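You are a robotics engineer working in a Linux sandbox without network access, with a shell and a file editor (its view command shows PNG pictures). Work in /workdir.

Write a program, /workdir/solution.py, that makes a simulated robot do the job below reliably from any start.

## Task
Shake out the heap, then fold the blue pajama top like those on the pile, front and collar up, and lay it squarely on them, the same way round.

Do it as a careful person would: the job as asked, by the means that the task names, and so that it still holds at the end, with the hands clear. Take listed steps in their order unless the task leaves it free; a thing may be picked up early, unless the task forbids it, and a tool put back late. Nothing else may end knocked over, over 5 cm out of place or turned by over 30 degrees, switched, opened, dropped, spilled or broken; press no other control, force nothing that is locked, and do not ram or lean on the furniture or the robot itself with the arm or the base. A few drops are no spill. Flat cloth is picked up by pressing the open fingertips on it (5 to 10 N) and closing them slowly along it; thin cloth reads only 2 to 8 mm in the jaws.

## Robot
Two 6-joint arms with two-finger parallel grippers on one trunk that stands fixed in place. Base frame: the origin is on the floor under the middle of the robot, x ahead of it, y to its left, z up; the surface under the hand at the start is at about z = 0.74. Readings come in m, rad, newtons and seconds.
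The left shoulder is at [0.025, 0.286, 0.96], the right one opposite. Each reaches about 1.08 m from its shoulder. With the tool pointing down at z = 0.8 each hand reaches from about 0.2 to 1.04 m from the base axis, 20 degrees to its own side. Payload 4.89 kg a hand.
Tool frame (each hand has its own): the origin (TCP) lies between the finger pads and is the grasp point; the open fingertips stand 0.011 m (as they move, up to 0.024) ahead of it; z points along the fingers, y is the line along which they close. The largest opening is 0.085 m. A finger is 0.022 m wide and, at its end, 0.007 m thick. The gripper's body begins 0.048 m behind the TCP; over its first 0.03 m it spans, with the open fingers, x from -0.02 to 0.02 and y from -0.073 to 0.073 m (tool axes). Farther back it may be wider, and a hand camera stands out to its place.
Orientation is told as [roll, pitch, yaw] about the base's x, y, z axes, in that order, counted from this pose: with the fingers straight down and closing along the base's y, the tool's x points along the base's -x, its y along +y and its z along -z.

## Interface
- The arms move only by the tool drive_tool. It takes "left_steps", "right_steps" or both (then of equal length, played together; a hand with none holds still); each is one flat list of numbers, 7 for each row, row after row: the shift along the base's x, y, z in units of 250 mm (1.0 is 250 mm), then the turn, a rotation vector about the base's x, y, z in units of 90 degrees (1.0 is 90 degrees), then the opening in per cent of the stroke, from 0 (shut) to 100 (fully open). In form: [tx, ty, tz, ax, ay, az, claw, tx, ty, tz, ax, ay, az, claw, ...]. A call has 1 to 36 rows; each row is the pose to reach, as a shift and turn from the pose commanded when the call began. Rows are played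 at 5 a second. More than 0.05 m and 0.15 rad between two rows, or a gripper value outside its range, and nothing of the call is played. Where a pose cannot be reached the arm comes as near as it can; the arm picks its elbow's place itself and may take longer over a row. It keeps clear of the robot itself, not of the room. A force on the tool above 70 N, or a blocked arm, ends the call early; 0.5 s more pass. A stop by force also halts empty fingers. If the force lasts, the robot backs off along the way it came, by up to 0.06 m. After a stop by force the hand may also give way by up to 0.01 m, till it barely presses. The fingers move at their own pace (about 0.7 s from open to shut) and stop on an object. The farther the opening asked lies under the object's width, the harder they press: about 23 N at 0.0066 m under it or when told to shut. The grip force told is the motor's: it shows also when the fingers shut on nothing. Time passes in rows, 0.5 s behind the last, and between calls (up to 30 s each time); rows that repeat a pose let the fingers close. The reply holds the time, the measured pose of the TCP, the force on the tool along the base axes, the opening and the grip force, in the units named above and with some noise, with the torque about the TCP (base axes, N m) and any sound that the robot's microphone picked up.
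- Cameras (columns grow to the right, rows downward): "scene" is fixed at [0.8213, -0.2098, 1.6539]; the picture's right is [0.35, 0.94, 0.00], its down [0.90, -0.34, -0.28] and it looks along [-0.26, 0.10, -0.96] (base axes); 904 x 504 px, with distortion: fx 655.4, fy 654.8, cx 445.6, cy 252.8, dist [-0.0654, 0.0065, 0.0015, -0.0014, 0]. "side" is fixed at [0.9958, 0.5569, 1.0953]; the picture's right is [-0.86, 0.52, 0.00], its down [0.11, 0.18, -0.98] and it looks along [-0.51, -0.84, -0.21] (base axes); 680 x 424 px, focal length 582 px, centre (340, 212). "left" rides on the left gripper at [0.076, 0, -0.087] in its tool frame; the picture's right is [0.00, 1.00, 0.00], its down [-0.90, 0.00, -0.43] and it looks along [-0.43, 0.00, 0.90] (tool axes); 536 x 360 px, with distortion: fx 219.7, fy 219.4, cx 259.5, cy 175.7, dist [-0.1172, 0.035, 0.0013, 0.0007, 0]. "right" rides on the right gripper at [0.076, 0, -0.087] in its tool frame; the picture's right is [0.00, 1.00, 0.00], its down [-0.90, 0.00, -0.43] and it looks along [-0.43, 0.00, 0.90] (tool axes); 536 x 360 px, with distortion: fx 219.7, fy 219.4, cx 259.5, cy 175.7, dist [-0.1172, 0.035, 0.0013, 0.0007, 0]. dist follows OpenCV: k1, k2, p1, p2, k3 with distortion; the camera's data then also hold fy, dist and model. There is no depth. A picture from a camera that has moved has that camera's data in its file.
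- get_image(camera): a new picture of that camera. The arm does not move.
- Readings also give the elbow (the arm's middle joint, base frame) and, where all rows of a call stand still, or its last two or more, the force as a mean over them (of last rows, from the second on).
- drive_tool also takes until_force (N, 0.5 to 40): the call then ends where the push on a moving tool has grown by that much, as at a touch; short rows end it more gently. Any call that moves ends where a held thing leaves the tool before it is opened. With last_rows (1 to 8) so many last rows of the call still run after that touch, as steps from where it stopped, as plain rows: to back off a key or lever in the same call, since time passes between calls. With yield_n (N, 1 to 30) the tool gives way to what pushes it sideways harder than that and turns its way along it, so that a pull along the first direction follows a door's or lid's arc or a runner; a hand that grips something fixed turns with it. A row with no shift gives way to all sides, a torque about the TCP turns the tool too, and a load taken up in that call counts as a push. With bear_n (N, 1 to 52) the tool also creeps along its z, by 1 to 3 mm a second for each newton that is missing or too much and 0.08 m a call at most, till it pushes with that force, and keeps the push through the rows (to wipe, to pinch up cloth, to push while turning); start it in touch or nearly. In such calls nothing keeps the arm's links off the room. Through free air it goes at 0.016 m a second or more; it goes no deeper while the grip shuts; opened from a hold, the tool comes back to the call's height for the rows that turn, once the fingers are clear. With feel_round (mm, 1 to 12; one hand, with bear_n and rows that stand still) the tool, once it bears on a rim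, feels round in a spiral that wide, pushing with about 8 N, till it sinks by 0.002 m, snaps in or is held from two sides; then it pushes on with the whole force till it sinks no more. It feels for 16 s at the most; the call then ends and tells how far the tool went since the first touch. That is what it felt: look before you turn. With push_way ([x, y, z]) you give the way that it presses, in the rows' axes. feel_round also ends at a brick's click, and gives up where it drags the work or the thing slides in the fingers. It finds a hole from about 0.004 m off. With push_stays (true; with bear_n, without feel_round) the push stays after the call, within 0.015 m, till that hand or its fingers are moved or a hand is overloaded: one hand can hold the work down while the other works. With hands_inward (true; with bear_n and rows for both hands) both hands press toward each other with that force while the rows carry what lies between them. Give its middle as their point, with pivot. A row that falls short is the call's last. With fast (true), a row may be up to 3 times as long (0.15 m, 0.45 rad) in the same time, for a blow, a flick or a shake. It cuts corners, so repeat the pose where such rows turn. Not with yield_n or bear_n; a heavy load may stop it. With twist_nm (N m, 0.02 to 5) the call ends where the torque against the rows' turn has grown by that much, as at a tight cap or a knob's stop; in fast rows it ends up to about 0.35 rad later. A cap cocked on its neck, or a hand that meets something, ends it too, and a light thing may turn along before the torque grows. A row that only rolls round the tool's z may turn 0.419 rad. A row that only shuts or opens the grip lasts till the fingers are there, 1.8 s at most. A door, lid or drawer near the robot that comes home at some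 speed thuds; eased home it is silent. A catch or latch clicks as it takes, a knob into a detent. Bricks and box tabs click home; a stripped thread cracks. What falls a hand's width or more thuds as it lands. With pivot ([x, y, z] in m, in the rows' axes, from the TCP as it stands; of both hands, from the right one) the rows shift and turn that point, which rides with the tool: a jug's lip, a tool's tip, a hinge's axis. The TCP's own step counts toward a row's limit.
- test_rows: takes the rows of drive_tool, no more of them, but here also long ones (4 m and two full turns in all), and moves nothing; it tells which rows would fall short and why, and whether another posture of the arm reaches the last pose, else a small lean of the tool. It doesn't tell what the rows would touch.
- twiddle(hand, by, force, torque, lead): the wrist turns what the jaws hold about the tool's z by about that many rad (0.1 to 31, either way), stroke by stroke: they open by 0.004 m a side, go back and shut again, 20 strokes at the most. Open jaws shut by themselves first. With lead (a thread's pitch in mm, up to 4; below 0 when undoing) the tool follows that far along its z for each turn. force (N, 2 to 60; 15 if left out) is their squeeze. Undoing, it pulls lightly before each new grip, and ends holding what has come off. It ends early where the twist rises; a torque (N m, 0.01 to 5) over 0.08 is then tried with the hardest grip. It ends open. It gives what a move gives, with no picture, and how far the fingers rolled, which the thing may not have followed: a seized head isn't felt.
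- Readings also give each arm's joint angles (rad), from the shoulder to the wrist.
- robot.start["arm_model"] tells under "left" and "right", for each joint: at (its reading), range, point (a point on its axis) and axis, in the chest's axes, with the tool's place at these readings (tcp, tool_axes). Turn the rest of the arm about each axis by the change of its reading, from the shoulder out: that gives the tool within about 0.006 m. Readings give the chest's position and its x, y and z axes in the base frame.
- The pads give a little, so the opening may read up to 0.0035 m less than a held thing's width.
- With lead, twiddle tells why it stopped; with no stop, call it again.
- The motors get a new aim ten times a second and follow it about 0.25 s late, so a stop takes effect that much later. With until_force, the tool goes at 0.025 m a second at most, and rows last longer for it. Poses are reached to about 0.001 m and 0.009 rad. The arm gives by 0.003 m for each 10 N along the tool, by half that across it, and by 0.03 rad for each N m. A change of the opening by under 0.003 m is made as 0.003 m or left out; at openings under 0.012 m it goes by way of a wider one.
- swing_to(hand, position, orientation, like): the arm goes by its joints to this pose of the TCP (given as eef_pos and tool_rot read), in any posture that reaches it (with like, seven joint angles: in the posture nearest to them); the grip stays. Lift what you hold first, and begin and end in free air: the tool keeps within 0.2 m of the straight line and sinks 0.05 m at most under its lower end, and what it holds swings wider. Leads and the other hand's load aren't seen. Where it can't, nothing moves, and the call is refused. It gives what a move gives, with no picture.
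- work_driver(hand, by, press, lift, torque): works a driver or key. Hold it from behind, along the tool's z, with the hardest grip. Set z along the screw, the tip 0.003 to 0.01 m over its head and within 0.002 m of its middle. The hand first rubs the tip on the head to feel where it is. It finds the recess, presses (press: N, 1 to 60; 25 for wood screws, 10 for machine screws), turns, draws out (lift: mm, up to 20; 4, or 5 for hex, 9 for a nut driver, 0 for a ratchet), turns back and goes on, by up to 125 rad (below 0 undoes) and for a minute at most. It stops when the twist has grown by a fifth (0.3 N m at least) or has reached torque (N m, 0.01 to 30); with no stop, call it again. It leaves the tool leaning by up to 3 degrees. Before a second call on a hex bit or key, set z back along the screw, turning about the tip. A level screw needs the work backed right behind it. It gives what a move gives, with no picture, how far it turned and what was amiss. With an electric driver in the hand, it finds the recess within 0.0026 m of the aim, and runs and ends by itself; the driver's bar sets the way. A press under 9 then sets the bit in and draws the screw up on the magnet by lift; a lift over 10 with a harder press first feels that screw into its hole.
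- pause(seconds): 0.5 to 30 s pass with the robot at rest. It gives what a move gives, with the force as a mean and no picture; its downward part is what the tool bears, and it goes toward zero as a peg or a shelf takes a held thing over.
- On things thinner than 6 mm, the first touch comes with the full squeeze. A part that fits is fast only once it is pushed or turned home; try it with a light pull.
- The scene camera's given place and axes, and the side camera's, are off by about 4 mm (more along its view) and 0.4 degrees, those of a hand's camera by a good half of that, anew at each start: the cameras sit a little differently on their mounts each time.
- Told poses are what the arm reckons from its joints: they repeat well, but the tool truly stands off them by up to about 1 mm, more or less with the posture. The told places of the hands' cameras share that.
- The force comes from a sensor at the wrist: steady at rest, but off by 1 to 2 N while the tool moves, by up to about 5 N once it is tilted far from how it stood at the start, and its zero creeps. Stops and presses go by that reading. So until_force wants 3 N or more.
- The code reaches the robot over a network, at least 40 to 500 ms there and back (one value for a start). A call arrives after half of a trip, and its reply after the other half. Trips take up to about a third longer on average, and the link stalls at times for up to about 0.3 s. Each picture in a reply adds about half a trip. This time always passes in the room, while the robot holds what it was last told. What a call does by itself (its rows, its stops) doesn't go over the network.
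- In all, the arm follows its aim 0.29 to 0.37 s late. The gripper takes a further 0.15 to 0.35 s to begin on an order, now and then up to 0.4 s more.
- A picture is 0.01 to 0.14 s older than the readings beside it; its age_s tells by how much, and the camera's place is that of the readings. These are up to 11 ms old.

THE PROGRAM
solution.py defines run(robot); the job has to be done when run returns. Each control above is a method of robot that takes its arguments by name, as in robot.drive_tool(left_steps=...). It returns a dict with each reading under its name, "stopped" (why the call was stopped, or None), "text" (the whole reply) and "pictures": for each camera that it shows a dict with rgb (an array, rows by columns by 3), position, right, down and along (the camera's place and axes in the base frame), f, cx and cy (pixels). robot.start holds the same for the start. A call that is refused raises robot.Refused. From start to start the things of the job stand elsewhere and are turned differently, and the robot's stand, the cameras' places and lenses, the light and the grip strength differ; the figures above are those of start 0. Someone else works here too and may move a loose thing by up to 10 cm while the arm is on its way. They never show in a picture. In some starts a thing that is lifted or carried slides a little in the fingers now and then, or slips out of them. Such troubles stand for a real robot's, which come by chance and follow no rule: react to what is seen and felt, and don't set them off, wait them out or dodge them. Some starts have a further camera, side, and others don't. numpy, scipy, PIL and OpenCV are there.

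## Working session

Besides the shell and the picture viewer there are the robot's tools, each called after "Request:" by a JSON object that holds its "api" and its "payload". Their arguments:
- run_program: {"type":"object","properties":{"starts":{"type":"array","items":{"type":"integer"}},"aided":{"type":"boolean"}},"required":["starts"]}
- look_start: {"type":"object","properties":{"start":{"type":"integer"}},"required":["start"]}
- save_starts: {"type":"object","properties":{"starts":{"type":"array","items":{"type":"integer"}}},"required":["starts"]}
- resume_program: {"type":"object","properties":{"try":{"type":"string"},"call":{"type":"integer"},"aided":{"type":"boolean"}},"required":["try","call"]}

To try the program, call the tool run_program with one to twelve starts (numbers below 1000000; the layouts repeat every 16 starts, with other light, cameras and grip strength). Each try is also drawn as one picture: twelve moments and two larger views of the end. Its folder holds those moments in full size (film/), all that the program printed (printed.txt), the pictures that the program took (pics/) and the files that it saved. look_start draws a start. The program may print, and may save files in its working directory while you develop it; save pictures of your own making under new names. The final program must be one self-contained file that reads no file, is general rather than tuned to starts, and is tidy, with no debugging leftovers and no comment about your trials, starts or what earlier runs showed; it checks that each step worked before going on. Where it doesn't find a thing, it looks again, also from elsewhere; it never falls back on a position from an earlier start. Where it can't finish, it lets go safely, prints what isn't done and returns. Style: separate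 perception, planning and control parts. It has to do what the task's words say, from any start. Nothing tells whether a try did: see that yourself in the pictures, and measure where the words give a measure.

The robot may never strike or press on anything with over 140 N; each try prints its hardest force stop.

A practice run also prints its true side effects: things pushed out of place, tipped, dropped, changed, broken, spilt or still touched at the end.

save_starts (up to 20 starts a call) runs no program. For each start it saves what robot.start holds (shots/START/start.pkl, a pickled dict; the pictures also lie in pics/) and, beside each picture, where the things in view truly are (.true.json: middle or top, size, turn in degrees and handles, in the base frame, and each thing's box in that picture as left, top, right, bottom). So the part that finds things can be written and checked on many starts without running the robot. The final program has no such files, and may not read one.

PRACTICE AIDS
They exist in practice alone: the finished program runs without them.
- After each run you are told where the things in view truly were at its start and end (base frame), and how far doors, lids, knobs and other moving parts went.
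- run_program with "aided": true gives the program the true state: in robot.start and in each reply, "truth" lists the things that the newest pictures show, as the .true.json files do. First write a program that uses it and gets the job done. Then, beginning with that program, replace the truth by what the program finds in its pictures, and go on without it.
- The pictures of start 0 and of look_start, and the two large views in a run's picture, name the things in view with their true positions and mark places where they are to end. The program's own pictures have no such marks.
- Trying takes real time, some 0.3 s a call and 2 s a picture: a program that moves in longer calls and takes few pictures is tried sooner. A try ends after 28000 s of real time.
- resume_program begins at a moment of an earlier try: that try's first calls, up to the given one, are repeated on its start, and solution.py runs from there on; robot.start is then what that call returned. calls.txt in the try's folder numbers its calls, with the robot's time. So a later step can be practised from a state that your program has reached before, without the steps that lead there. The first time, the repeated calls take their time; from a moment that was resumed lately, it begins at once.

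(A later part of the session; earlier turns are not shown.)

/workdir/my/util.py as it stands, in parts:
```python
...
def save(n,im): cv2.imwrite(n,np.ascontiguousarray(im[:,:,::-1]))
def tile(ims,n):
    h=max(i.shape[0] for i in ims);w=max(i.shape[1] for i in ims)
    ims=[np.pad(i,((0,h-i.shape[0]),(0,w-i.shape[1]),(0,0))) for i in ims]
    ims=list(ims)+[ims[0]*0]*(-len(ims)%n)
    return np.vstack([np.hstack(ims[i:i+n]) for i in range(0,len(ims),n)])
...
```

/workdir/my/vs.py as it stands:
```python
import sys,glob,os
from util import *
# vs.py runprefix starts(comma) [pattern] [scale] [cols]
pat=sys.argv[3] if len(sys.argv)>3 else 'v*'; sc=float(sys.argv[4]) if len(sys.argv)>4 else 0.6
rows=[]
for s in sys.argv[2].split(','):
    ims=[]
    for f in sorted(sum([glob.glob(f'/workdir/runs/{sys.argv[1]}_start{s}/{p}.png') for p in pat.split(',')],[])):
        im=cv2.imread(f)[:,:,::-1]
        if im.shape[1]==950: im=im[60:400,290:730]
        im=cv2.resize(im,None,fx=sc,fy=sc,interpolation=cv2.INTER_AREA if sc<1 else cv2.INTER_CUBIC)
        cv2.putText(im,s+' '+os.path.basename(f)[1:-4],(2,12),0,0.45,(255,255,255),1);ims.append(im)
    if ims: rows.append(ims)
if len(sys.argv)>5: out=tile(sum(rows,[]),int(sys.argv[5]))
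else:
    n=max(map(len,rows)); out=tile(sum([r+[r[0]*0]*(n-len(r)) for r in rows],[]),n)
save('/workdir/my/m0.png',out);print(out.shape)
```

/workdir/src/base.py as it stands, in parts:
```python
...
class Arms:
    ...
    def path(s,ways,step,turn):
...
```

View /workdir/my/m0.png

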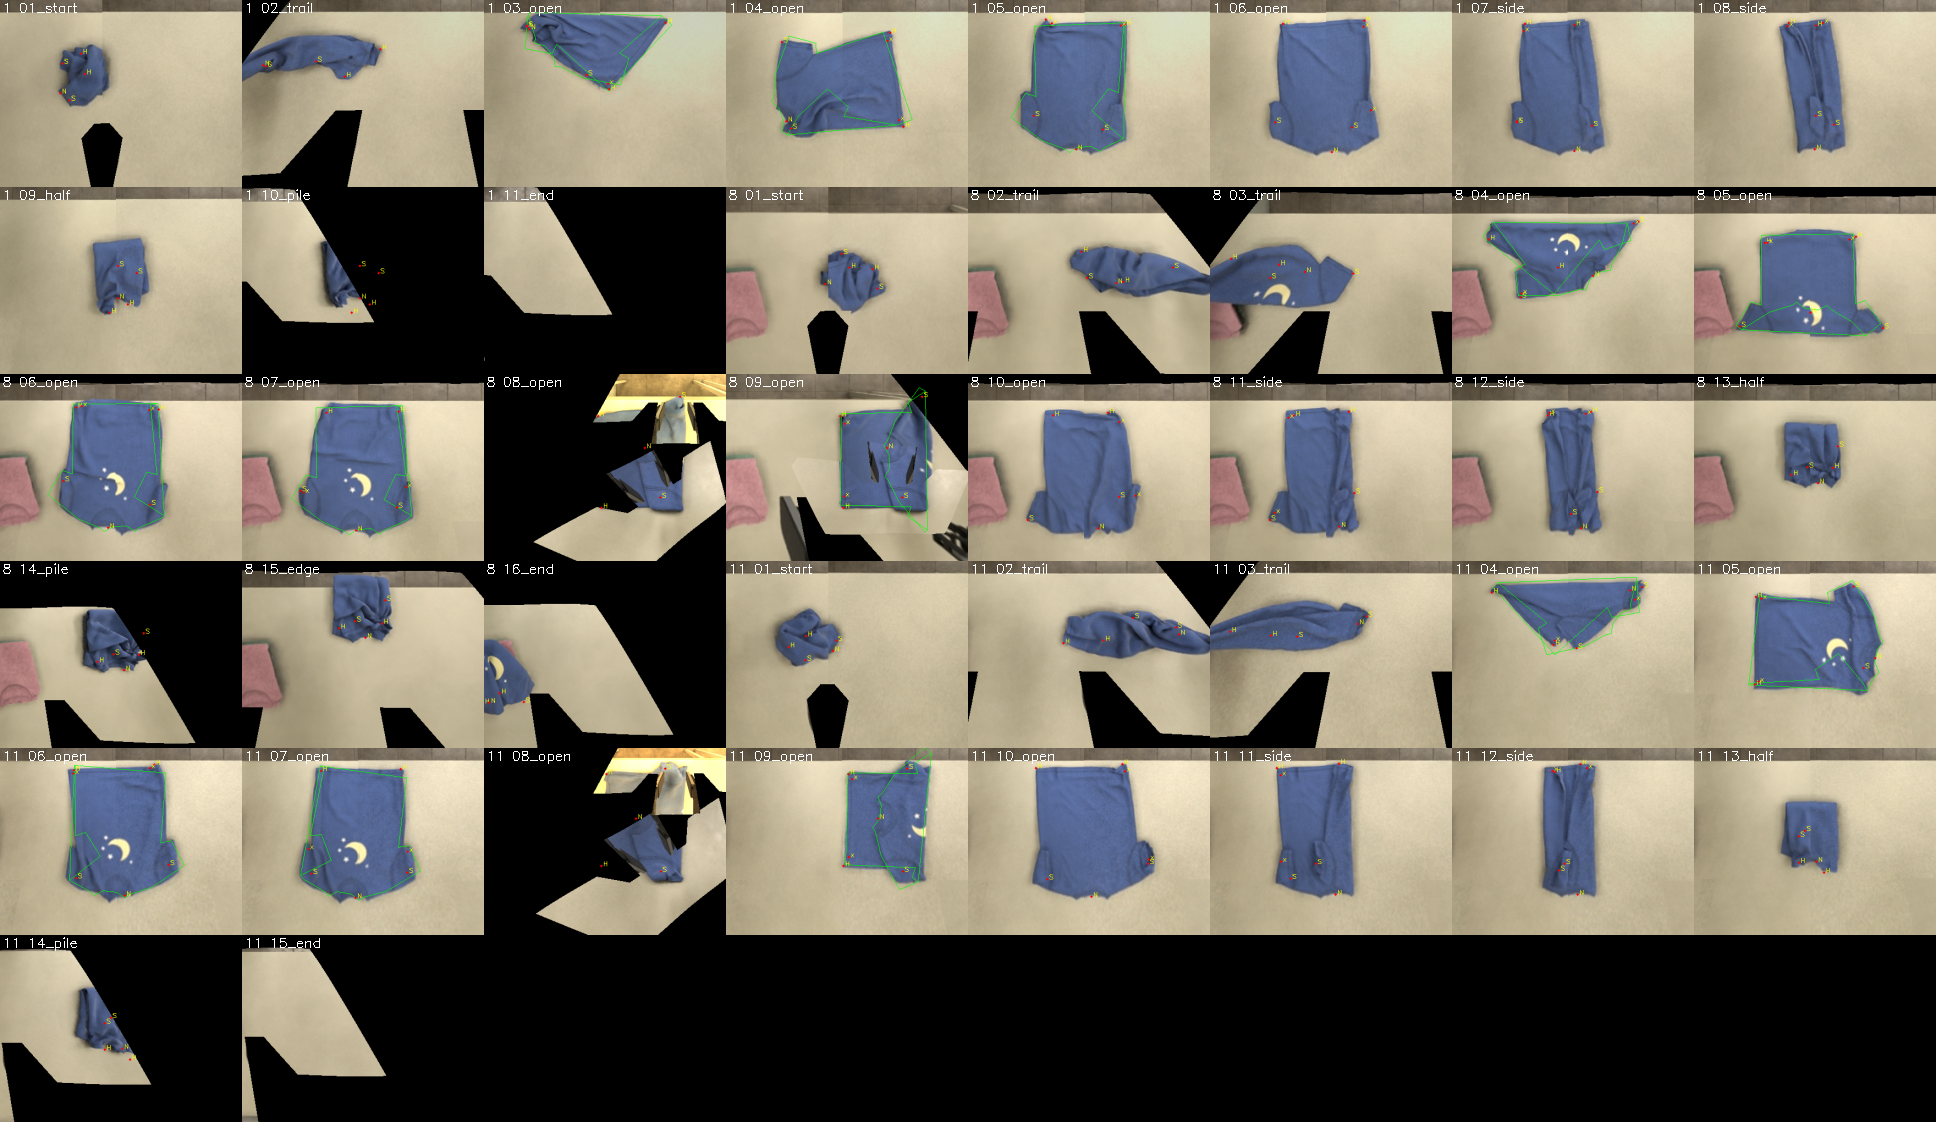

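View /workdir/runs/005_start11/film.png

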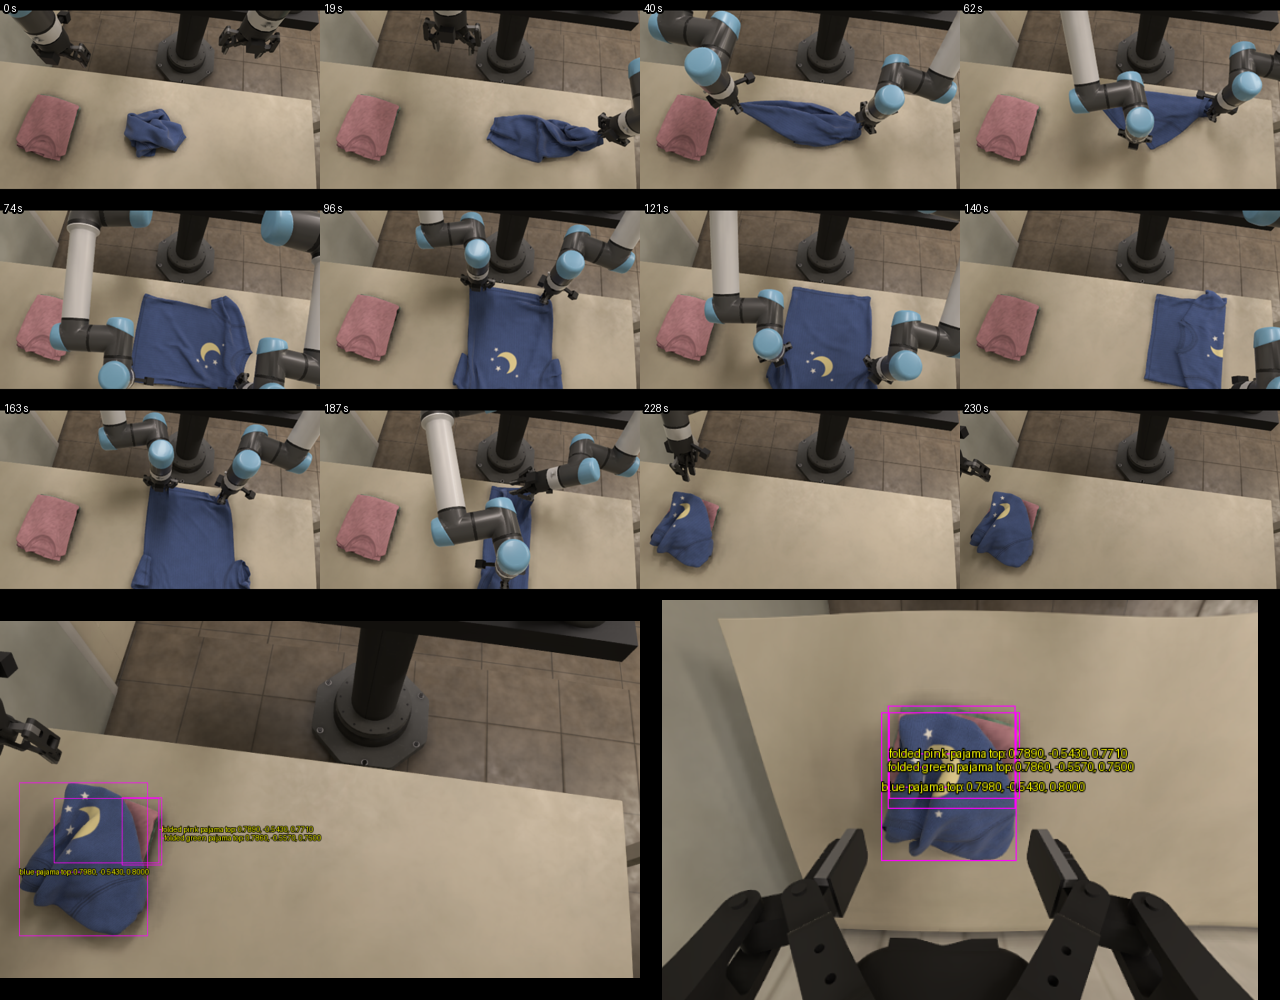

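```bash
cd /workdir; cut -c1-230 runs/005_start11/log.txt | grep -v "^pinch at" | tail -48; ls runs/005_start11/pics | grep png | tail -12; for s in 0 1 2 3 4 5 6 7 8 9 10 11; do ls runs/005_start$s/pics | grep -c side.png; done | tr '\n' ' '
```

```text
pinch #29 t=107.6/1382/4 l p[0.5525, 0.1254, 0.7666] F[0.4, -1.9, 6.9] gap 0.0060 gf 5| r p[0.573, -0.152, 0.7663] F[0.9, 2.6, 7.3] gap 0.0065 gf 6|
laid toward #30 t=115.1/1469/4 l p[0.5636, 0.1274, 0.766] F[1.2, -0.3, 1.9] gap 0.0424 gf 0| r p[0.564, -0.1276, 0.7655] F[-0.2, -0.1, 0.7] gap 0.0429 gf 0|
open # 33 area 0.161 ([[0.555, 0.157, 0.751], [0.563, -0.134, 0.742], [0.936, -0.169, 0.741], [0.931, 0.18, 0.741]], [1.025, -0.008, 0.748], 0.89, 0.765)
fit iou 0.923 cost 1491.755 off [0.016, -0.318, 0.1, -0.426] H [True, True] S [False, True] moon 35.32
body [0.556, 0.01] [0.999, -0.041] len 0.481 width 0.33
pinch #34 t=121.4/1527/4 l p[0.8565, 0.1818, 0.7663] F[1.1, -0.4, 4.8] gap 0.0044 gf 31| r p[0.8457, -0.1806, 0.7672] F[0.1, 0.0, 7.4] gap 0.0044 gf 31|
up #35 t=123.4/1565/4 l p[0.7634, 0.1664, 1.1403] F[0.3, -0.3, -0.4] gap 0.0044 gf 31| r p[0.7638, -0.1663, 1.1405] F[-0.2, -0.1, -0.8] gap 0.0039 gf 30|
  resync left [0.764, 0.26, 1.14] [0.7633, 0.2013, 1.14] stopped in row 2 (left hand): the force on the tool changed by as much as was asked; the commanded pose now lies on the row's line, as far along as the tool got
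  resync right [0.764, -0.26, 1.14] [0.7646, -0.2016, 1.1397] stopped in row 2 (left hand): the force on the tool changed by as much as was asked; the commanded pose now lies on the row's line, as far along as the tool got
taut #36 t=125.8/1601/4 l p[0.7633, 0.2013, 1.14] F[0.2, -2.0, -0.1] gap 0.0044 gf 31| r p[0.7646, -0.2016, 1.1397] F[-0.4, 2.3, -0.2] gap 0.0039 gf 31|
span 0.388
  resync left [0.928, 0.32, 0.778] [0.9273, 0.258, 0.8373] None
  resync right [0.54, 0.32, 0.778] [0.5392, 0.2762, 0.8199] None
laid aside #37 t=132.3/1702/4 l p[0.9273, 0.258, 0.8373] F[-0.3, -0.8, 0.1] gap 0.0044 gf 31| r p[0.5392, 0.2762, 0.8199] F[0.8, -0.2, 0.3] gap 0.0039 gf 31|
drop
  resync left [0.614, 0.13, 1.17] [0.9277, 0.2583, 0.8705] None
  resync right [0.614, -0.13, 1.17] [0.5394, 0.276, 0.8277] None
open # 41 area 0.033 ([[0.909, 0.006, 0.742], [0.574, 0.024, 0.748], [0.554, 0.238, 0.741], [0.928, 0.222, 0.743]], [0.735, 0.132, 0.746], 0.6, 0.772)
  resync left [0.948, 0.283, 0.764] [0.9324, 0.2625, 0.8623] None
pinch #42 t=138.2/1733/5 l p[0.9324, 0.2625, 0.8623] F[0.4, 0.0, 0.0] gap 0.0712 gf 0| r p[0.5237, -0.3998, 1.17] F[0.2, -0.1, 0.0] gap 0.0853 gf 0|
drop
  resync left [0.744, 0.2, 0.82] [0.9313, 0.2601, 0.8626] None
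open # 47 area 0.107 ([[0.909, 0.006, 0.742], [0.574, 0.024, 0.748], [0.554, 0.238, 0.741], [0.928, 0.222, 0.743]], [0.735, 0.132, 0.746], 0.6, 0.772)
fit iou 0.916 cost 1628.741 off [-0.269, -0.295, 0.065, 0.025] H [True, True] S [False, True] moon 2.88
hem variant left 0
hem variant right 2
pinch #48 t=154.7/1831/5 l p[0.5928, 0.0382, 0.7664] F[2.0, -0.7, 6.3] gap 0.0036 gf 27| r p[0.8758, 0.0201, 0.7681] F[-3.2, -0.2, 5.8] gap 0.0068 gf 4|
laid toward #49 t=162.9/1933/5 l p[0.5636, 0.1295, 0.7654] F[0.4, -0.3, 1.3] gap 0.0432 gf 0| r p[0.5641, -0.1292, 0.7652] F[-0.6, -0.7, 1.4] gap 0.0421 gf 0|
open # 52 area 0.167 ([[0.551, -0.173, 0.742], [0.538, 0.141, 0.745], [0.901, 0.235, 0.77], [0.956, -0.132, 0.753]], [1.02, 0.029, 0.742], 0.93, 0.77)
fit iou 0.938 cost 1008.044 off [-0.003, -0.337, 0.088, -0.438] H [True, True] S [False, True] moon 0.0
body [0.55, -0.0] [1.0, 0.021] len 0.472 width 0.344
pinch #53 t=170.3/1978/6 l p[0.8847, 0.2433, 0.7683] F[0.6, -1.0, 5.3] gap 0.0029 gf 22| r p[0.5637, 0.1592, 0.7675] F[-1.0, -0.6, 5.4] gap 0.0016 gf 26|
side #54 t=174.0/2020/6 l p[0.8853, -0.0446, 0.8367] F[0.7, -0.7, -0.4] gap 0.0296 gf 0| r p[0.5664, 0.0076, 0.8327] F[-0.1, 0.5, 1.1] gap 0.0304 gf 0|
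side # 57 area 0.12 ([[0.552, -0.177, 0.742], [0.536, 0.047, 0.752], [0.901, -0.037, 0.767], [0.954, -0.128, 0.753]], [1.013, 0.036, 0.742], 0.67, 0.78)
pinch #58 t=182.2/2079/6 l p[0.5789, -0.1739, 0.7677] F[0.5, 0.6, 4.7] gap 0.0031 gf 31| r p[0.8928, -0.169, 0.7679] F[-0.8, -1.1, 6.0] gap 0.0031 gf 31|
side #59 t=186.8/2166/6 l p[0.5744, 0.0058, 0.833] F[0.0, -1.6, -0.2] gap 0.0299 gf 0| r p[0.886, -0.0029, 0.8343] F[-0.3, -0.5, -0.4] gap 0.0299 gf 0|
side # 62 area 0.083 ([[0.567, -0.048, 0.761], [0.537, 0.046, 0.752], [0.901, -0.012, 0.757], [0.925, -0.032, 0.747]], [1.013, 0.035, 0.742], 0.47, 0.787)
pinch #63 t=193.7/2213/6 l p[0.542, 0.0758, 0.7683] F[0.0, -1.3, 5.8] gap 0.0044 gf 31| r p[0.5516, -0.0654, 0.7671] F[0.3, 0.4, 4.4] gap 0.0036 gf 31|
half #64 t=198.9/2281/6 l p[0.8996, 0.0859, 0.8551] F[0.3, -0.3, -0.7] gap 0.0341 gf 0| r p[0.8951, -0.0608, 0.855] F[-0.2, 0.0, 0.4] gap 0.0343 gf 0|
half # 67 area 0.044 ([[0.897, -0.04, 0.744], [0.931, 0.053, 0.747], [0.78, -0.018, 0.758], [0.8, -0.04, 0.745]], [0.891, 0.025, 0.742], 0.26, 0.79)
packet [0.799, 0.004] -0.05 len 0.25 width 0.204 fill 0.86
pile # 69 area 0.026 ([[0.897, -0.04, 0.744], [0.931, 0.053, 0.747], [0.78, -0.018, 0.758], [0.8, -0.04, 0.745]], [0.891, 0.025, 0.742], 0.26, 0.79)
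pile [0.783, -0.545] -0.108 0.222 0.199
clamp #70 t=214.9/2436/7 l p[0.5737, 0.3499, 1.1696] F[0.9, 0.1, -0.1] gap 0.0853 gf 0| r p[0.6951, 0.0111, 0.7713] F[-0.6, -1.4, 10.4] gap 0.0081 gf 13|
lifted #71 t=217.0/2471/7 l p[0.574, 0.3497, 1.1695] F[0.8, -0.1, -0.4] gap 0.0853 gf 0| r p[0.7483, 0.0074, 1.0405] F[-0.7, -1.0, -1.7] gap 0.0073 gf 11|
placed #76 t=225.3/2582/7 l p[0.5739, 0.3497, 1.1696] F[0.6, 0.0, -0.2] gap 0.0853 gf 0| r p[0.6701, -0.5333, 0.809] F[-0.4, -0.3, -1.1] gap 0.0068 gf 10|
end # 80 area 0.041 ([[0.93, -0.518, 0.781], [0.867, -0.62, 0.812], [0.816, -0.521, 0.811], [0.908, -0.47, 0.783]], [0.885, -0.626, 0.792], 0.26, 0.838)
packet [0.793, -0.541] -0.113 len 0.246 width 0.22 fill 0.766
081_left.png
082_right.png
087_left.png
088_right.png
090_right.png
094_left.png
095_side.png
097_side.png
099_side.png
103_right.png
104_scene.png
105_side.png
1 5 1 5 1 4 5 1 5 1 4 5 
```

```bash
cd /workdir/my; python3 - <<'E'
from util import *
import glob
ims=[]
for s in (11,1,8):
    fs=sorted(glob.glob(f'/workdir/runs/005_start{s}/pics/*.png'))[-7:]
    for f in fs:
        if 'scene' in f: continue
        im=cv2.imread(f)[:,:,::-1];im=cv2.resize(im,(480,310),interpolation=cv2.INTER_AREA)
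        cv2.putText(im,str(s)+' '+f[-13:],(5,20),0,0.6,(255,0,0),2);ims.append(im)
save('m0.png',tile(ims,4))
E
```

```text
(no output)
```

View /workdir/my/m0.png

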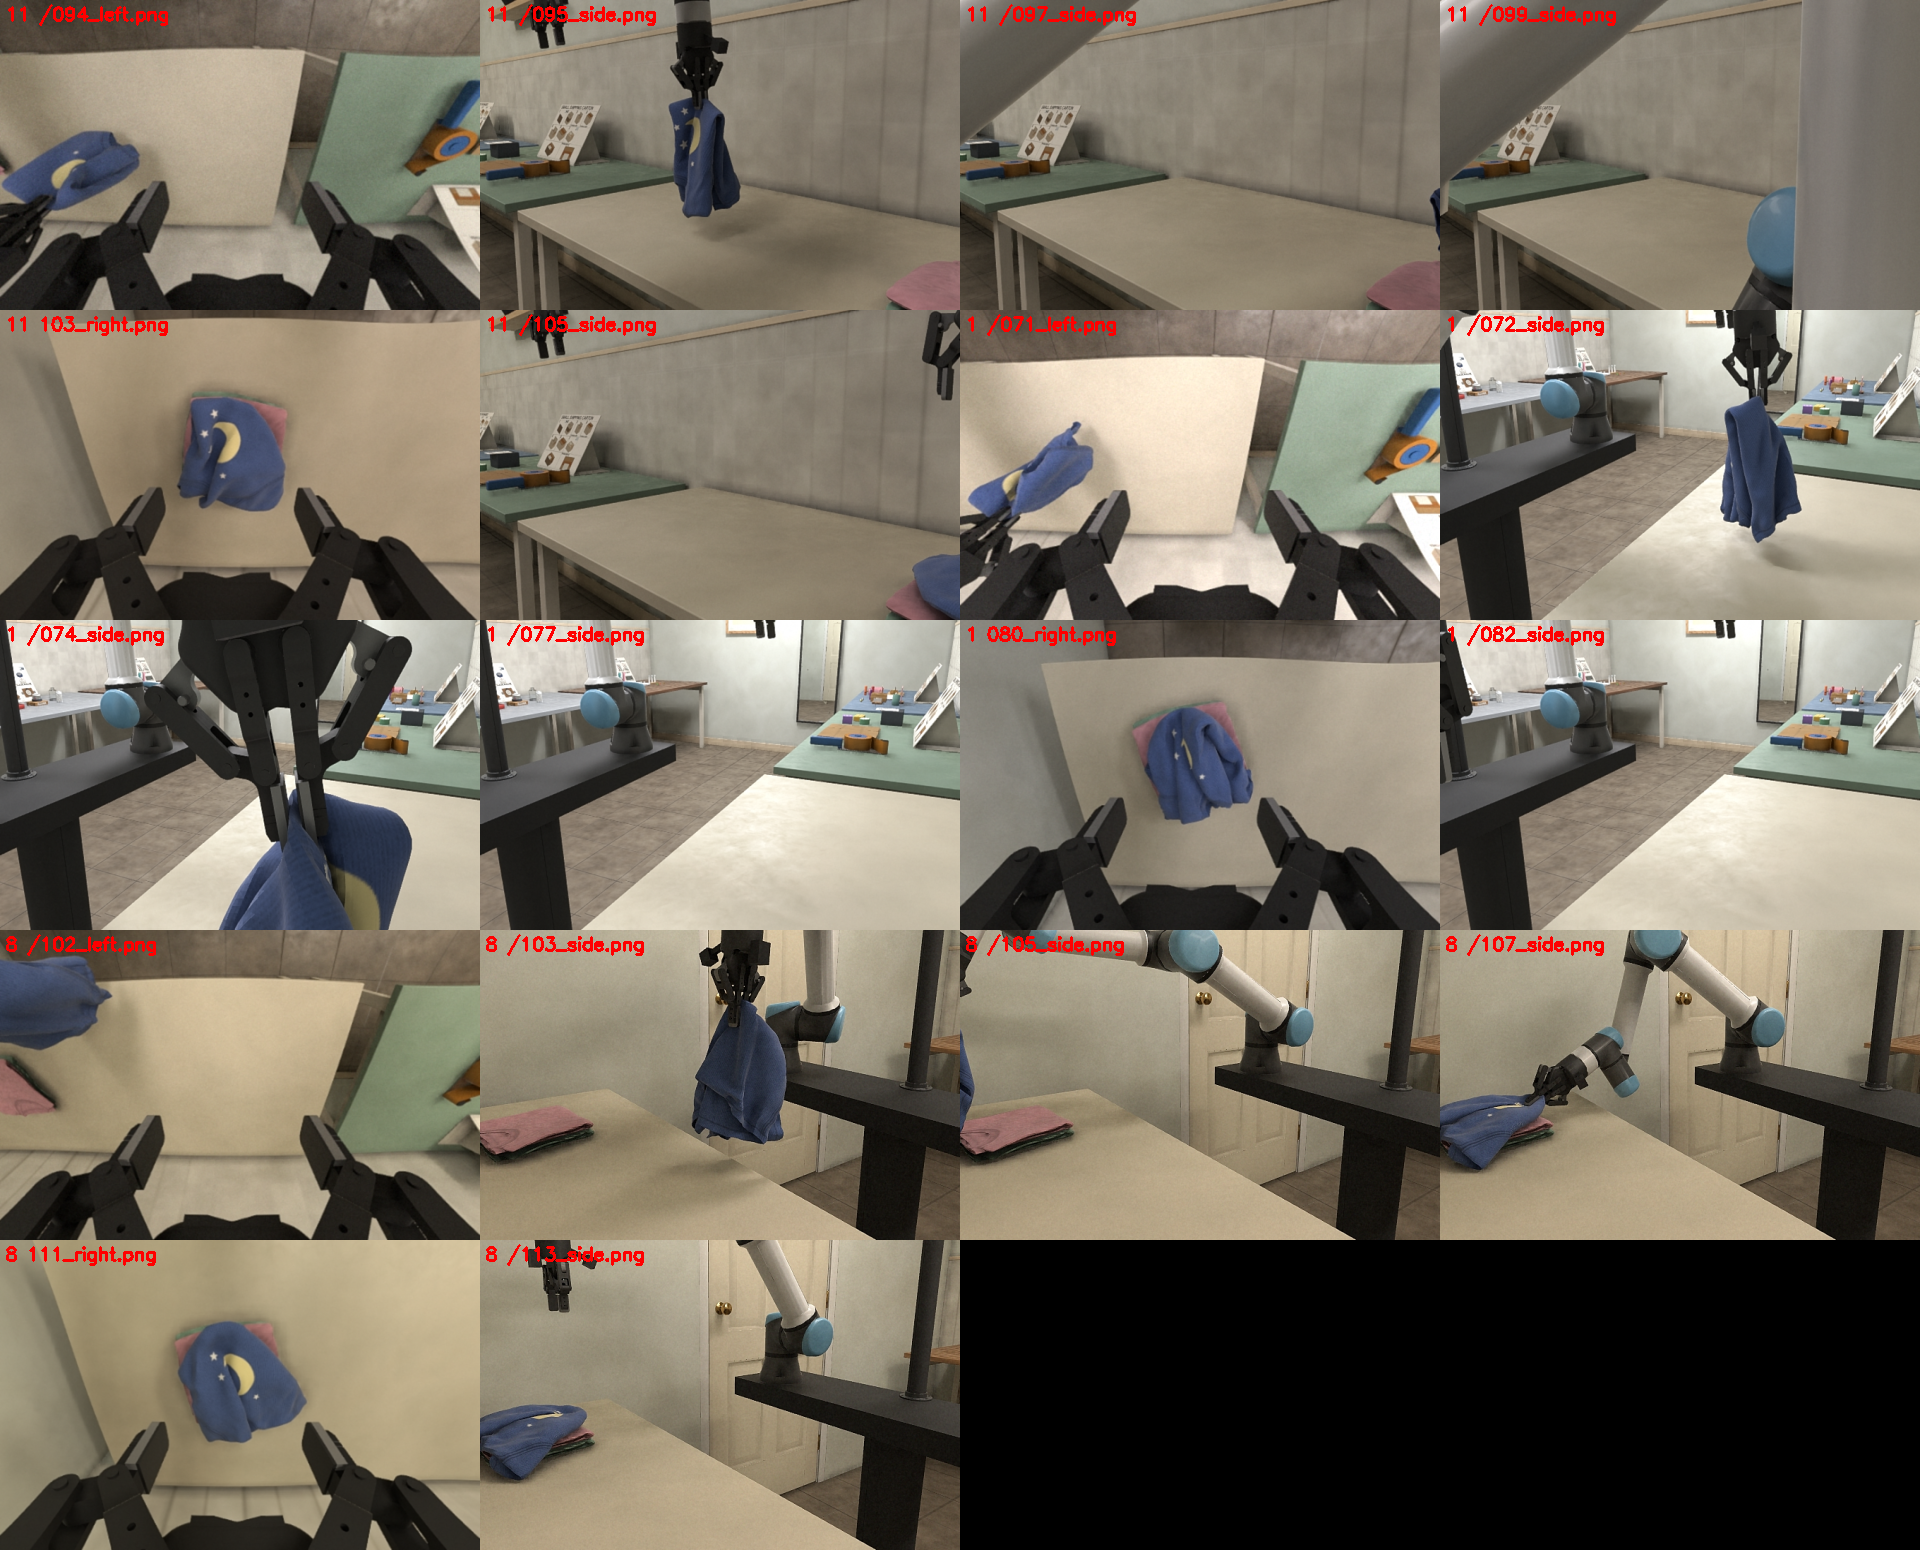

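```bash
cd /workdir/my; python3 vs.py 005 0,7,2,4 'v*' 0.44 10; for s in 0 7; do grep -v "^pinch at" ../runs/005_start$s/log.txt | cut -c1-200 | grep -n -B3 -A3 "70 N\|force" | head -24; echo; done
```

```text
(900, 1940, 3)
10-chord 0.389
11-pinch #10 t=37.0/524/2 l p[0.7123, 0.3292, 0.92] F[0.2, -0.3, 0.1] gap 0.0044 gf 23| r p[0.7136, -0.0067, 0.7665] F[1.1, 0.5, 5.9] gap 0.0044 gf 7|
12-up #11 t=40.0/568/2 l p[0.7618, 0.1796, 1.1899] F[0.4, -0.6, -0.1] gap 0.0044 gf 23| r p[0.7615, -0.1802, 1.1895] F[0.3, 0.6, -0.2] gap 0.0040 gf 7|
13:  resync left [0.762, 0.265, 1.19] [0.762, 0.2369, 1.1896] stopped in row 3 (left hand): the force on the tool changed by as much as was asked; the commanded pose now lies on the row's line, as far al
14:  resync right [0.762, -0.265, 1.19] [0.7615, -0.2371, 1.1904] stopped in row 3 (left hand): the force on the tool changed by as much as was asked; the commanded pose now lies on the row's line, as fa
15-taut #12 t=43.6/608/2 l p[0.762, 0.2369, 1.1896] F[0.2, -2.3, 0.0] gap 0.0044 gf 23| r p[0.7615, -0.2371, 1.1904] F[0.4, 2.3, -0.6] gap 0.0040 gf 6|
16-span 0.459
17-laid toward #13 t=51.9/722/2 l p[0.5621, 0.2301, 0.776] F[0.8, -0.4, 0.8] gap 0.0424 gf 0| r p[0.5629, -0.2289, 0.7743] F[0.2, 0.5, 0.3] gap 0.0428 gf 0|
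--
38-flip lay
39-hem variant left 1
40-hem variant right 0
41:  resync left [0.653, 0.242, 0.763] [0.6485, 0.2351, 0.8506] stopped in row 6 (right hand): the force on the tool passed its limit at 70 N (the readings are from after the stop); the commanded pose is
42:  resync right [0.71, 0.205, 0.764] [0.697, 0.1553, 0.8761] stopped in row 6 (right hand): the force on the tool passed its limit at 70 N (the readings are from after the stop); the commanded pose is 
43-pinch #27 t=74.3/774/3 l p[0.6485, 0.2351, 0.8506] F[0.1, 0.4, 1.6] gap 0.0456 gf 0| r p[0.697, 0.1553, 0.8761] F[0.1, -0.8, 0.2] gap 0.0296 gf 0|
44-drop
45-open # 31 area 0.091 ([[0.648, 0.269, 0.744], [0.737, 0.207, 0.751], [0.775, -0.181, 0.744], [0.698, -0.078, 0.741]], [0.562, -0.228, 0.742], 0.51, 0.766)
--
47-flip lay
48-hem variant left 2
49-hem variant right 1
50:  resync left [0.666, 0.235, 0.763] [0.6622, 0.2251, 0.8579] stopped in row 6 (right hand): the force on the tool passed its limit at 70 N (the readings are from after the stop) (hand on the other arm
51:  resync right [0.714, 0.203, 0.764] [0.6977, 0.1495, 0.8797] stopped in row 6 (right hand): the force on the tool passed its limit at 70 N (the readings are from after the stop) (hand on the other ar
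52-pinch #32 t=81.5/785/3 l p[0.6622, 0.2251, 0.8579] F[0.5, 1.9, 2.3] gap 0.0448 gf 0| r p[0.6977, 0.1495, 0.8797] F[-0.8, -1.9, -1.6] gap 0.0448 gf 0|

10-chord 0.373
11-pinch #10 t=33.4/487/2 l p[0.7161, 0.3289, 0.9205] F[0.4, -0.4, -0.1] gap 0.0036 gf 23| r p[0.6772, 0.012, 0.7674] F[0.1, 1.5, 8.1] gap 0.0027 gf 3|
12-up #11 t=35.5/516/2 l p[0.7665, 0.1705, 1.1906] F[0.6, -0.6, -0.5] gap 0.0036 gf 24| r p[0.7654, -0.172, 1.1895] F[0.8, 0.3, -1.1] gap 0.0024 gf 3|
13:  resync left [0.766, 0.265, 1.19] [0.7666, 0.2399, 1.1903] stopped in row 4 (left hand): the force on the tool changed by as much as was asked; the commanded pose now lies on the row's line, as far a
14:  resync right [0.766, -0.265, 1.19] [0.7655, -0.2425, 1.1903] stopped in row 4 (left hand): the force on the tool changed by as much as was asked; the commanded pose now lies on the row's line, as fa
15-taut #12 t=39.3/553/2 l p[0.7666, 0.2399, 1.1903] F[0.0, -2.3, -0.2] gap 0.0036 gf 24| r p[0.7655, -0.2425, 1.1903] F[0.5, 2.1, -0.3] gap 0.0024 gf 2|
16-span 0.467
17-laid toward #13 t=47.4/680/2 l p[0.5659, 0.2355, 0.7745] F[0.1, -0.3, 0.3] gap 0.0423 gf 0| r p[0.5668, -0.2327, 0.7746] F[0.3, 0.0, -0.2] gap 0.0423 gf 0|
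```

View /workdir/my/m0.png

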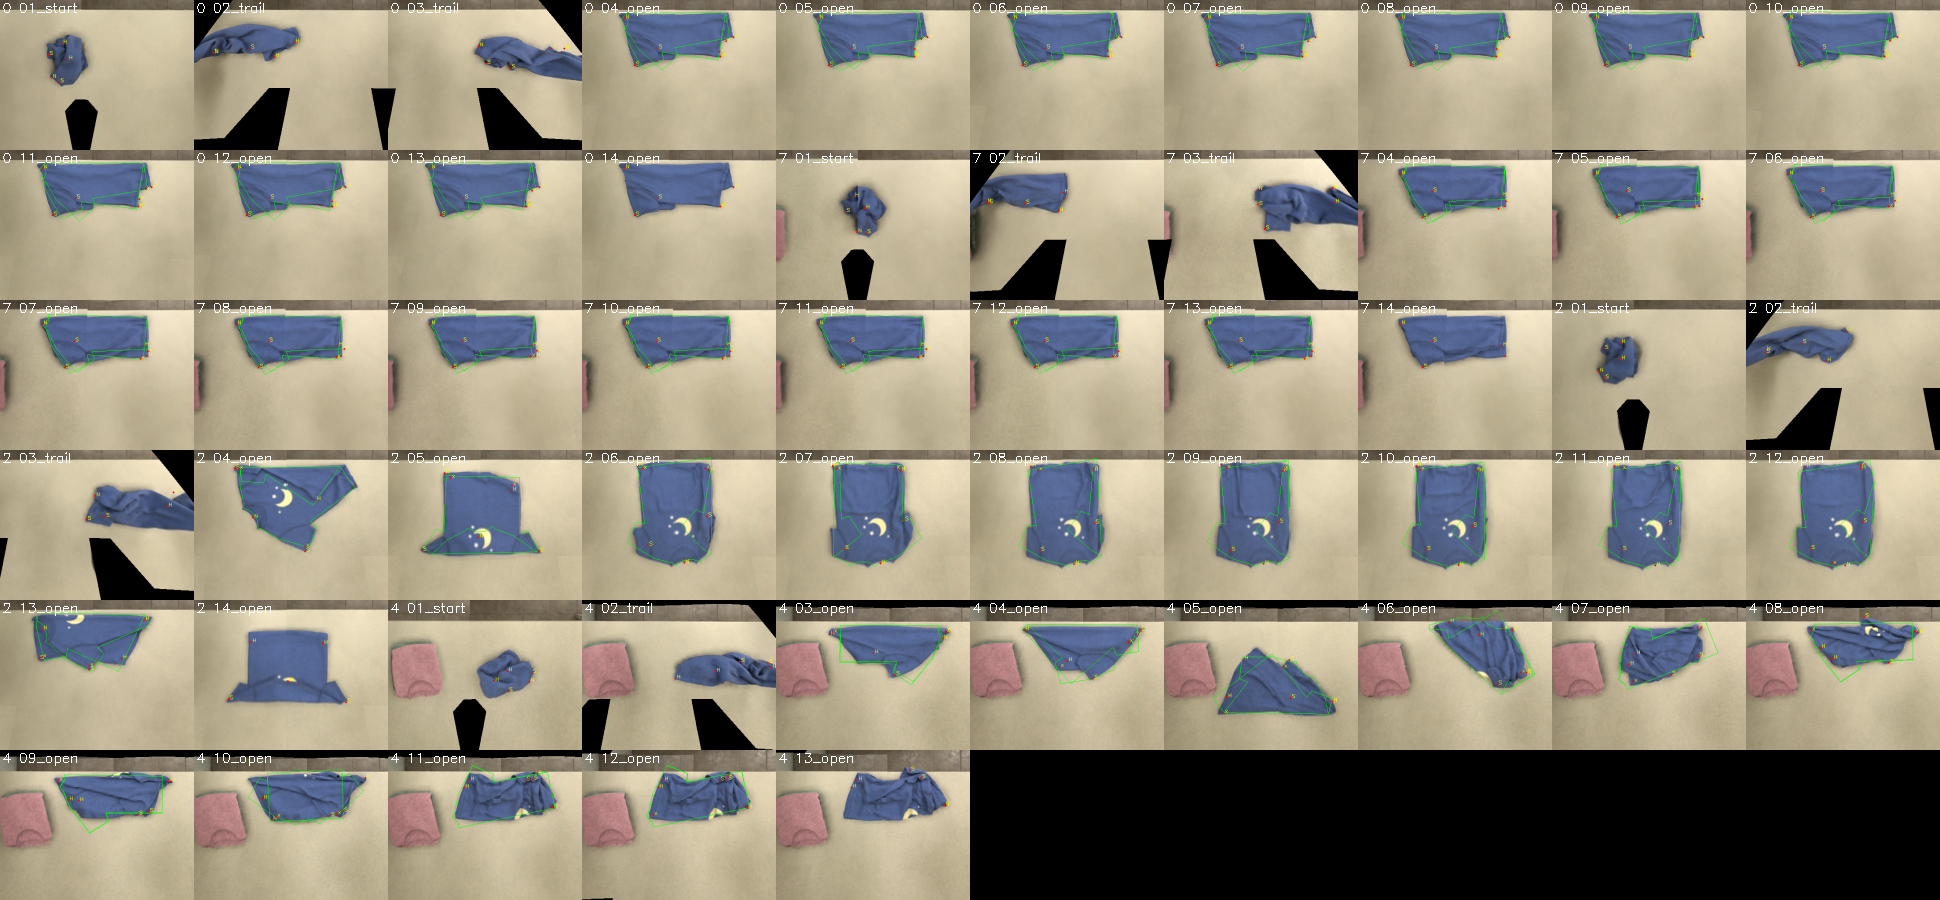

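```bash
cd /workdir/my; python3 vs.py 005 3,5,6,9,10 'v*_open,v*_side,v*_half,v*edge' 0.44 10
```

```text
(900, 1940, 3)
```

View /workdir/my/m0.png

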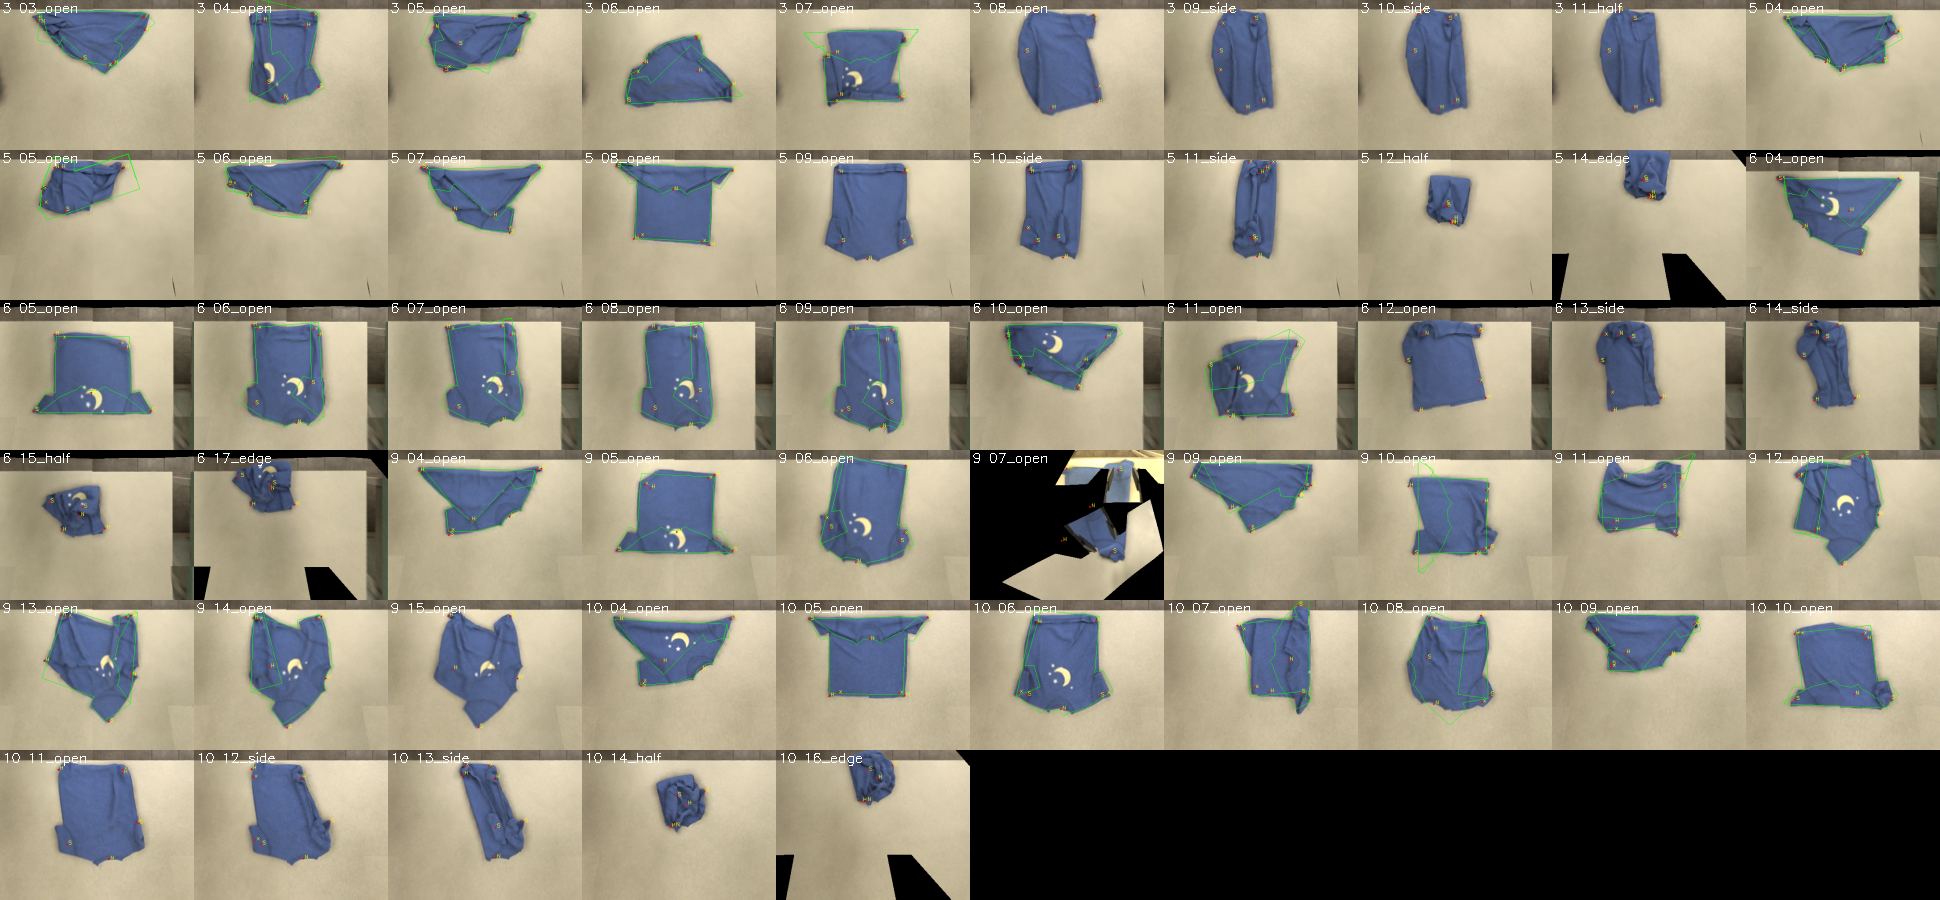

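```bash
cd /workdir; sed -n 1,6p runs/005_start11/calls.txt | cut -c1-200; grep -n "" runs/005_start11/calls.txt | sed -n 24,36p | cut -c1-160; python3 - <<'E'
import sys;sys.path.insert(0,'my')
from util import *
ims=[]
for s,v in ((11,'v07_open'),(8,'v07_open'),(10,'v06_open'),(2,'v06_open')):
    im=cv2.imread(f'runs/005_start{s}/{v}.png')[60:380,380:620,::-1];ims.append(cv2.resize(im,None,fx=2,fy=2,interpolation=cv2.INTER_CUBIC))
save('my/m0.png',tile(ims,4))
E
```

```text
1 2.1 s drive_tool
2 2.2 s get_image
3 2.2 s get_image
4 12.3 s drive_tool
5 18.9 s drive_tool
6 18.9 s get_image
24:24 87.0 s drive_tool
25:25 96.2 s drive_tool
26:26 98.5 s drive_tool
27:27 98.5 s get_image
28:28 98.6 s get_image
29:29 107.6 s drive_tool
30:30 115.1 s drive_tool
31:31 116.8 s drive_tool
32:32 116.8 s get_image
33:33 116.9 s get_image
34:34 121.4 s drive_tool
35:35 123.4 s drive_tool
36:36 125.8 s drive_tool
```

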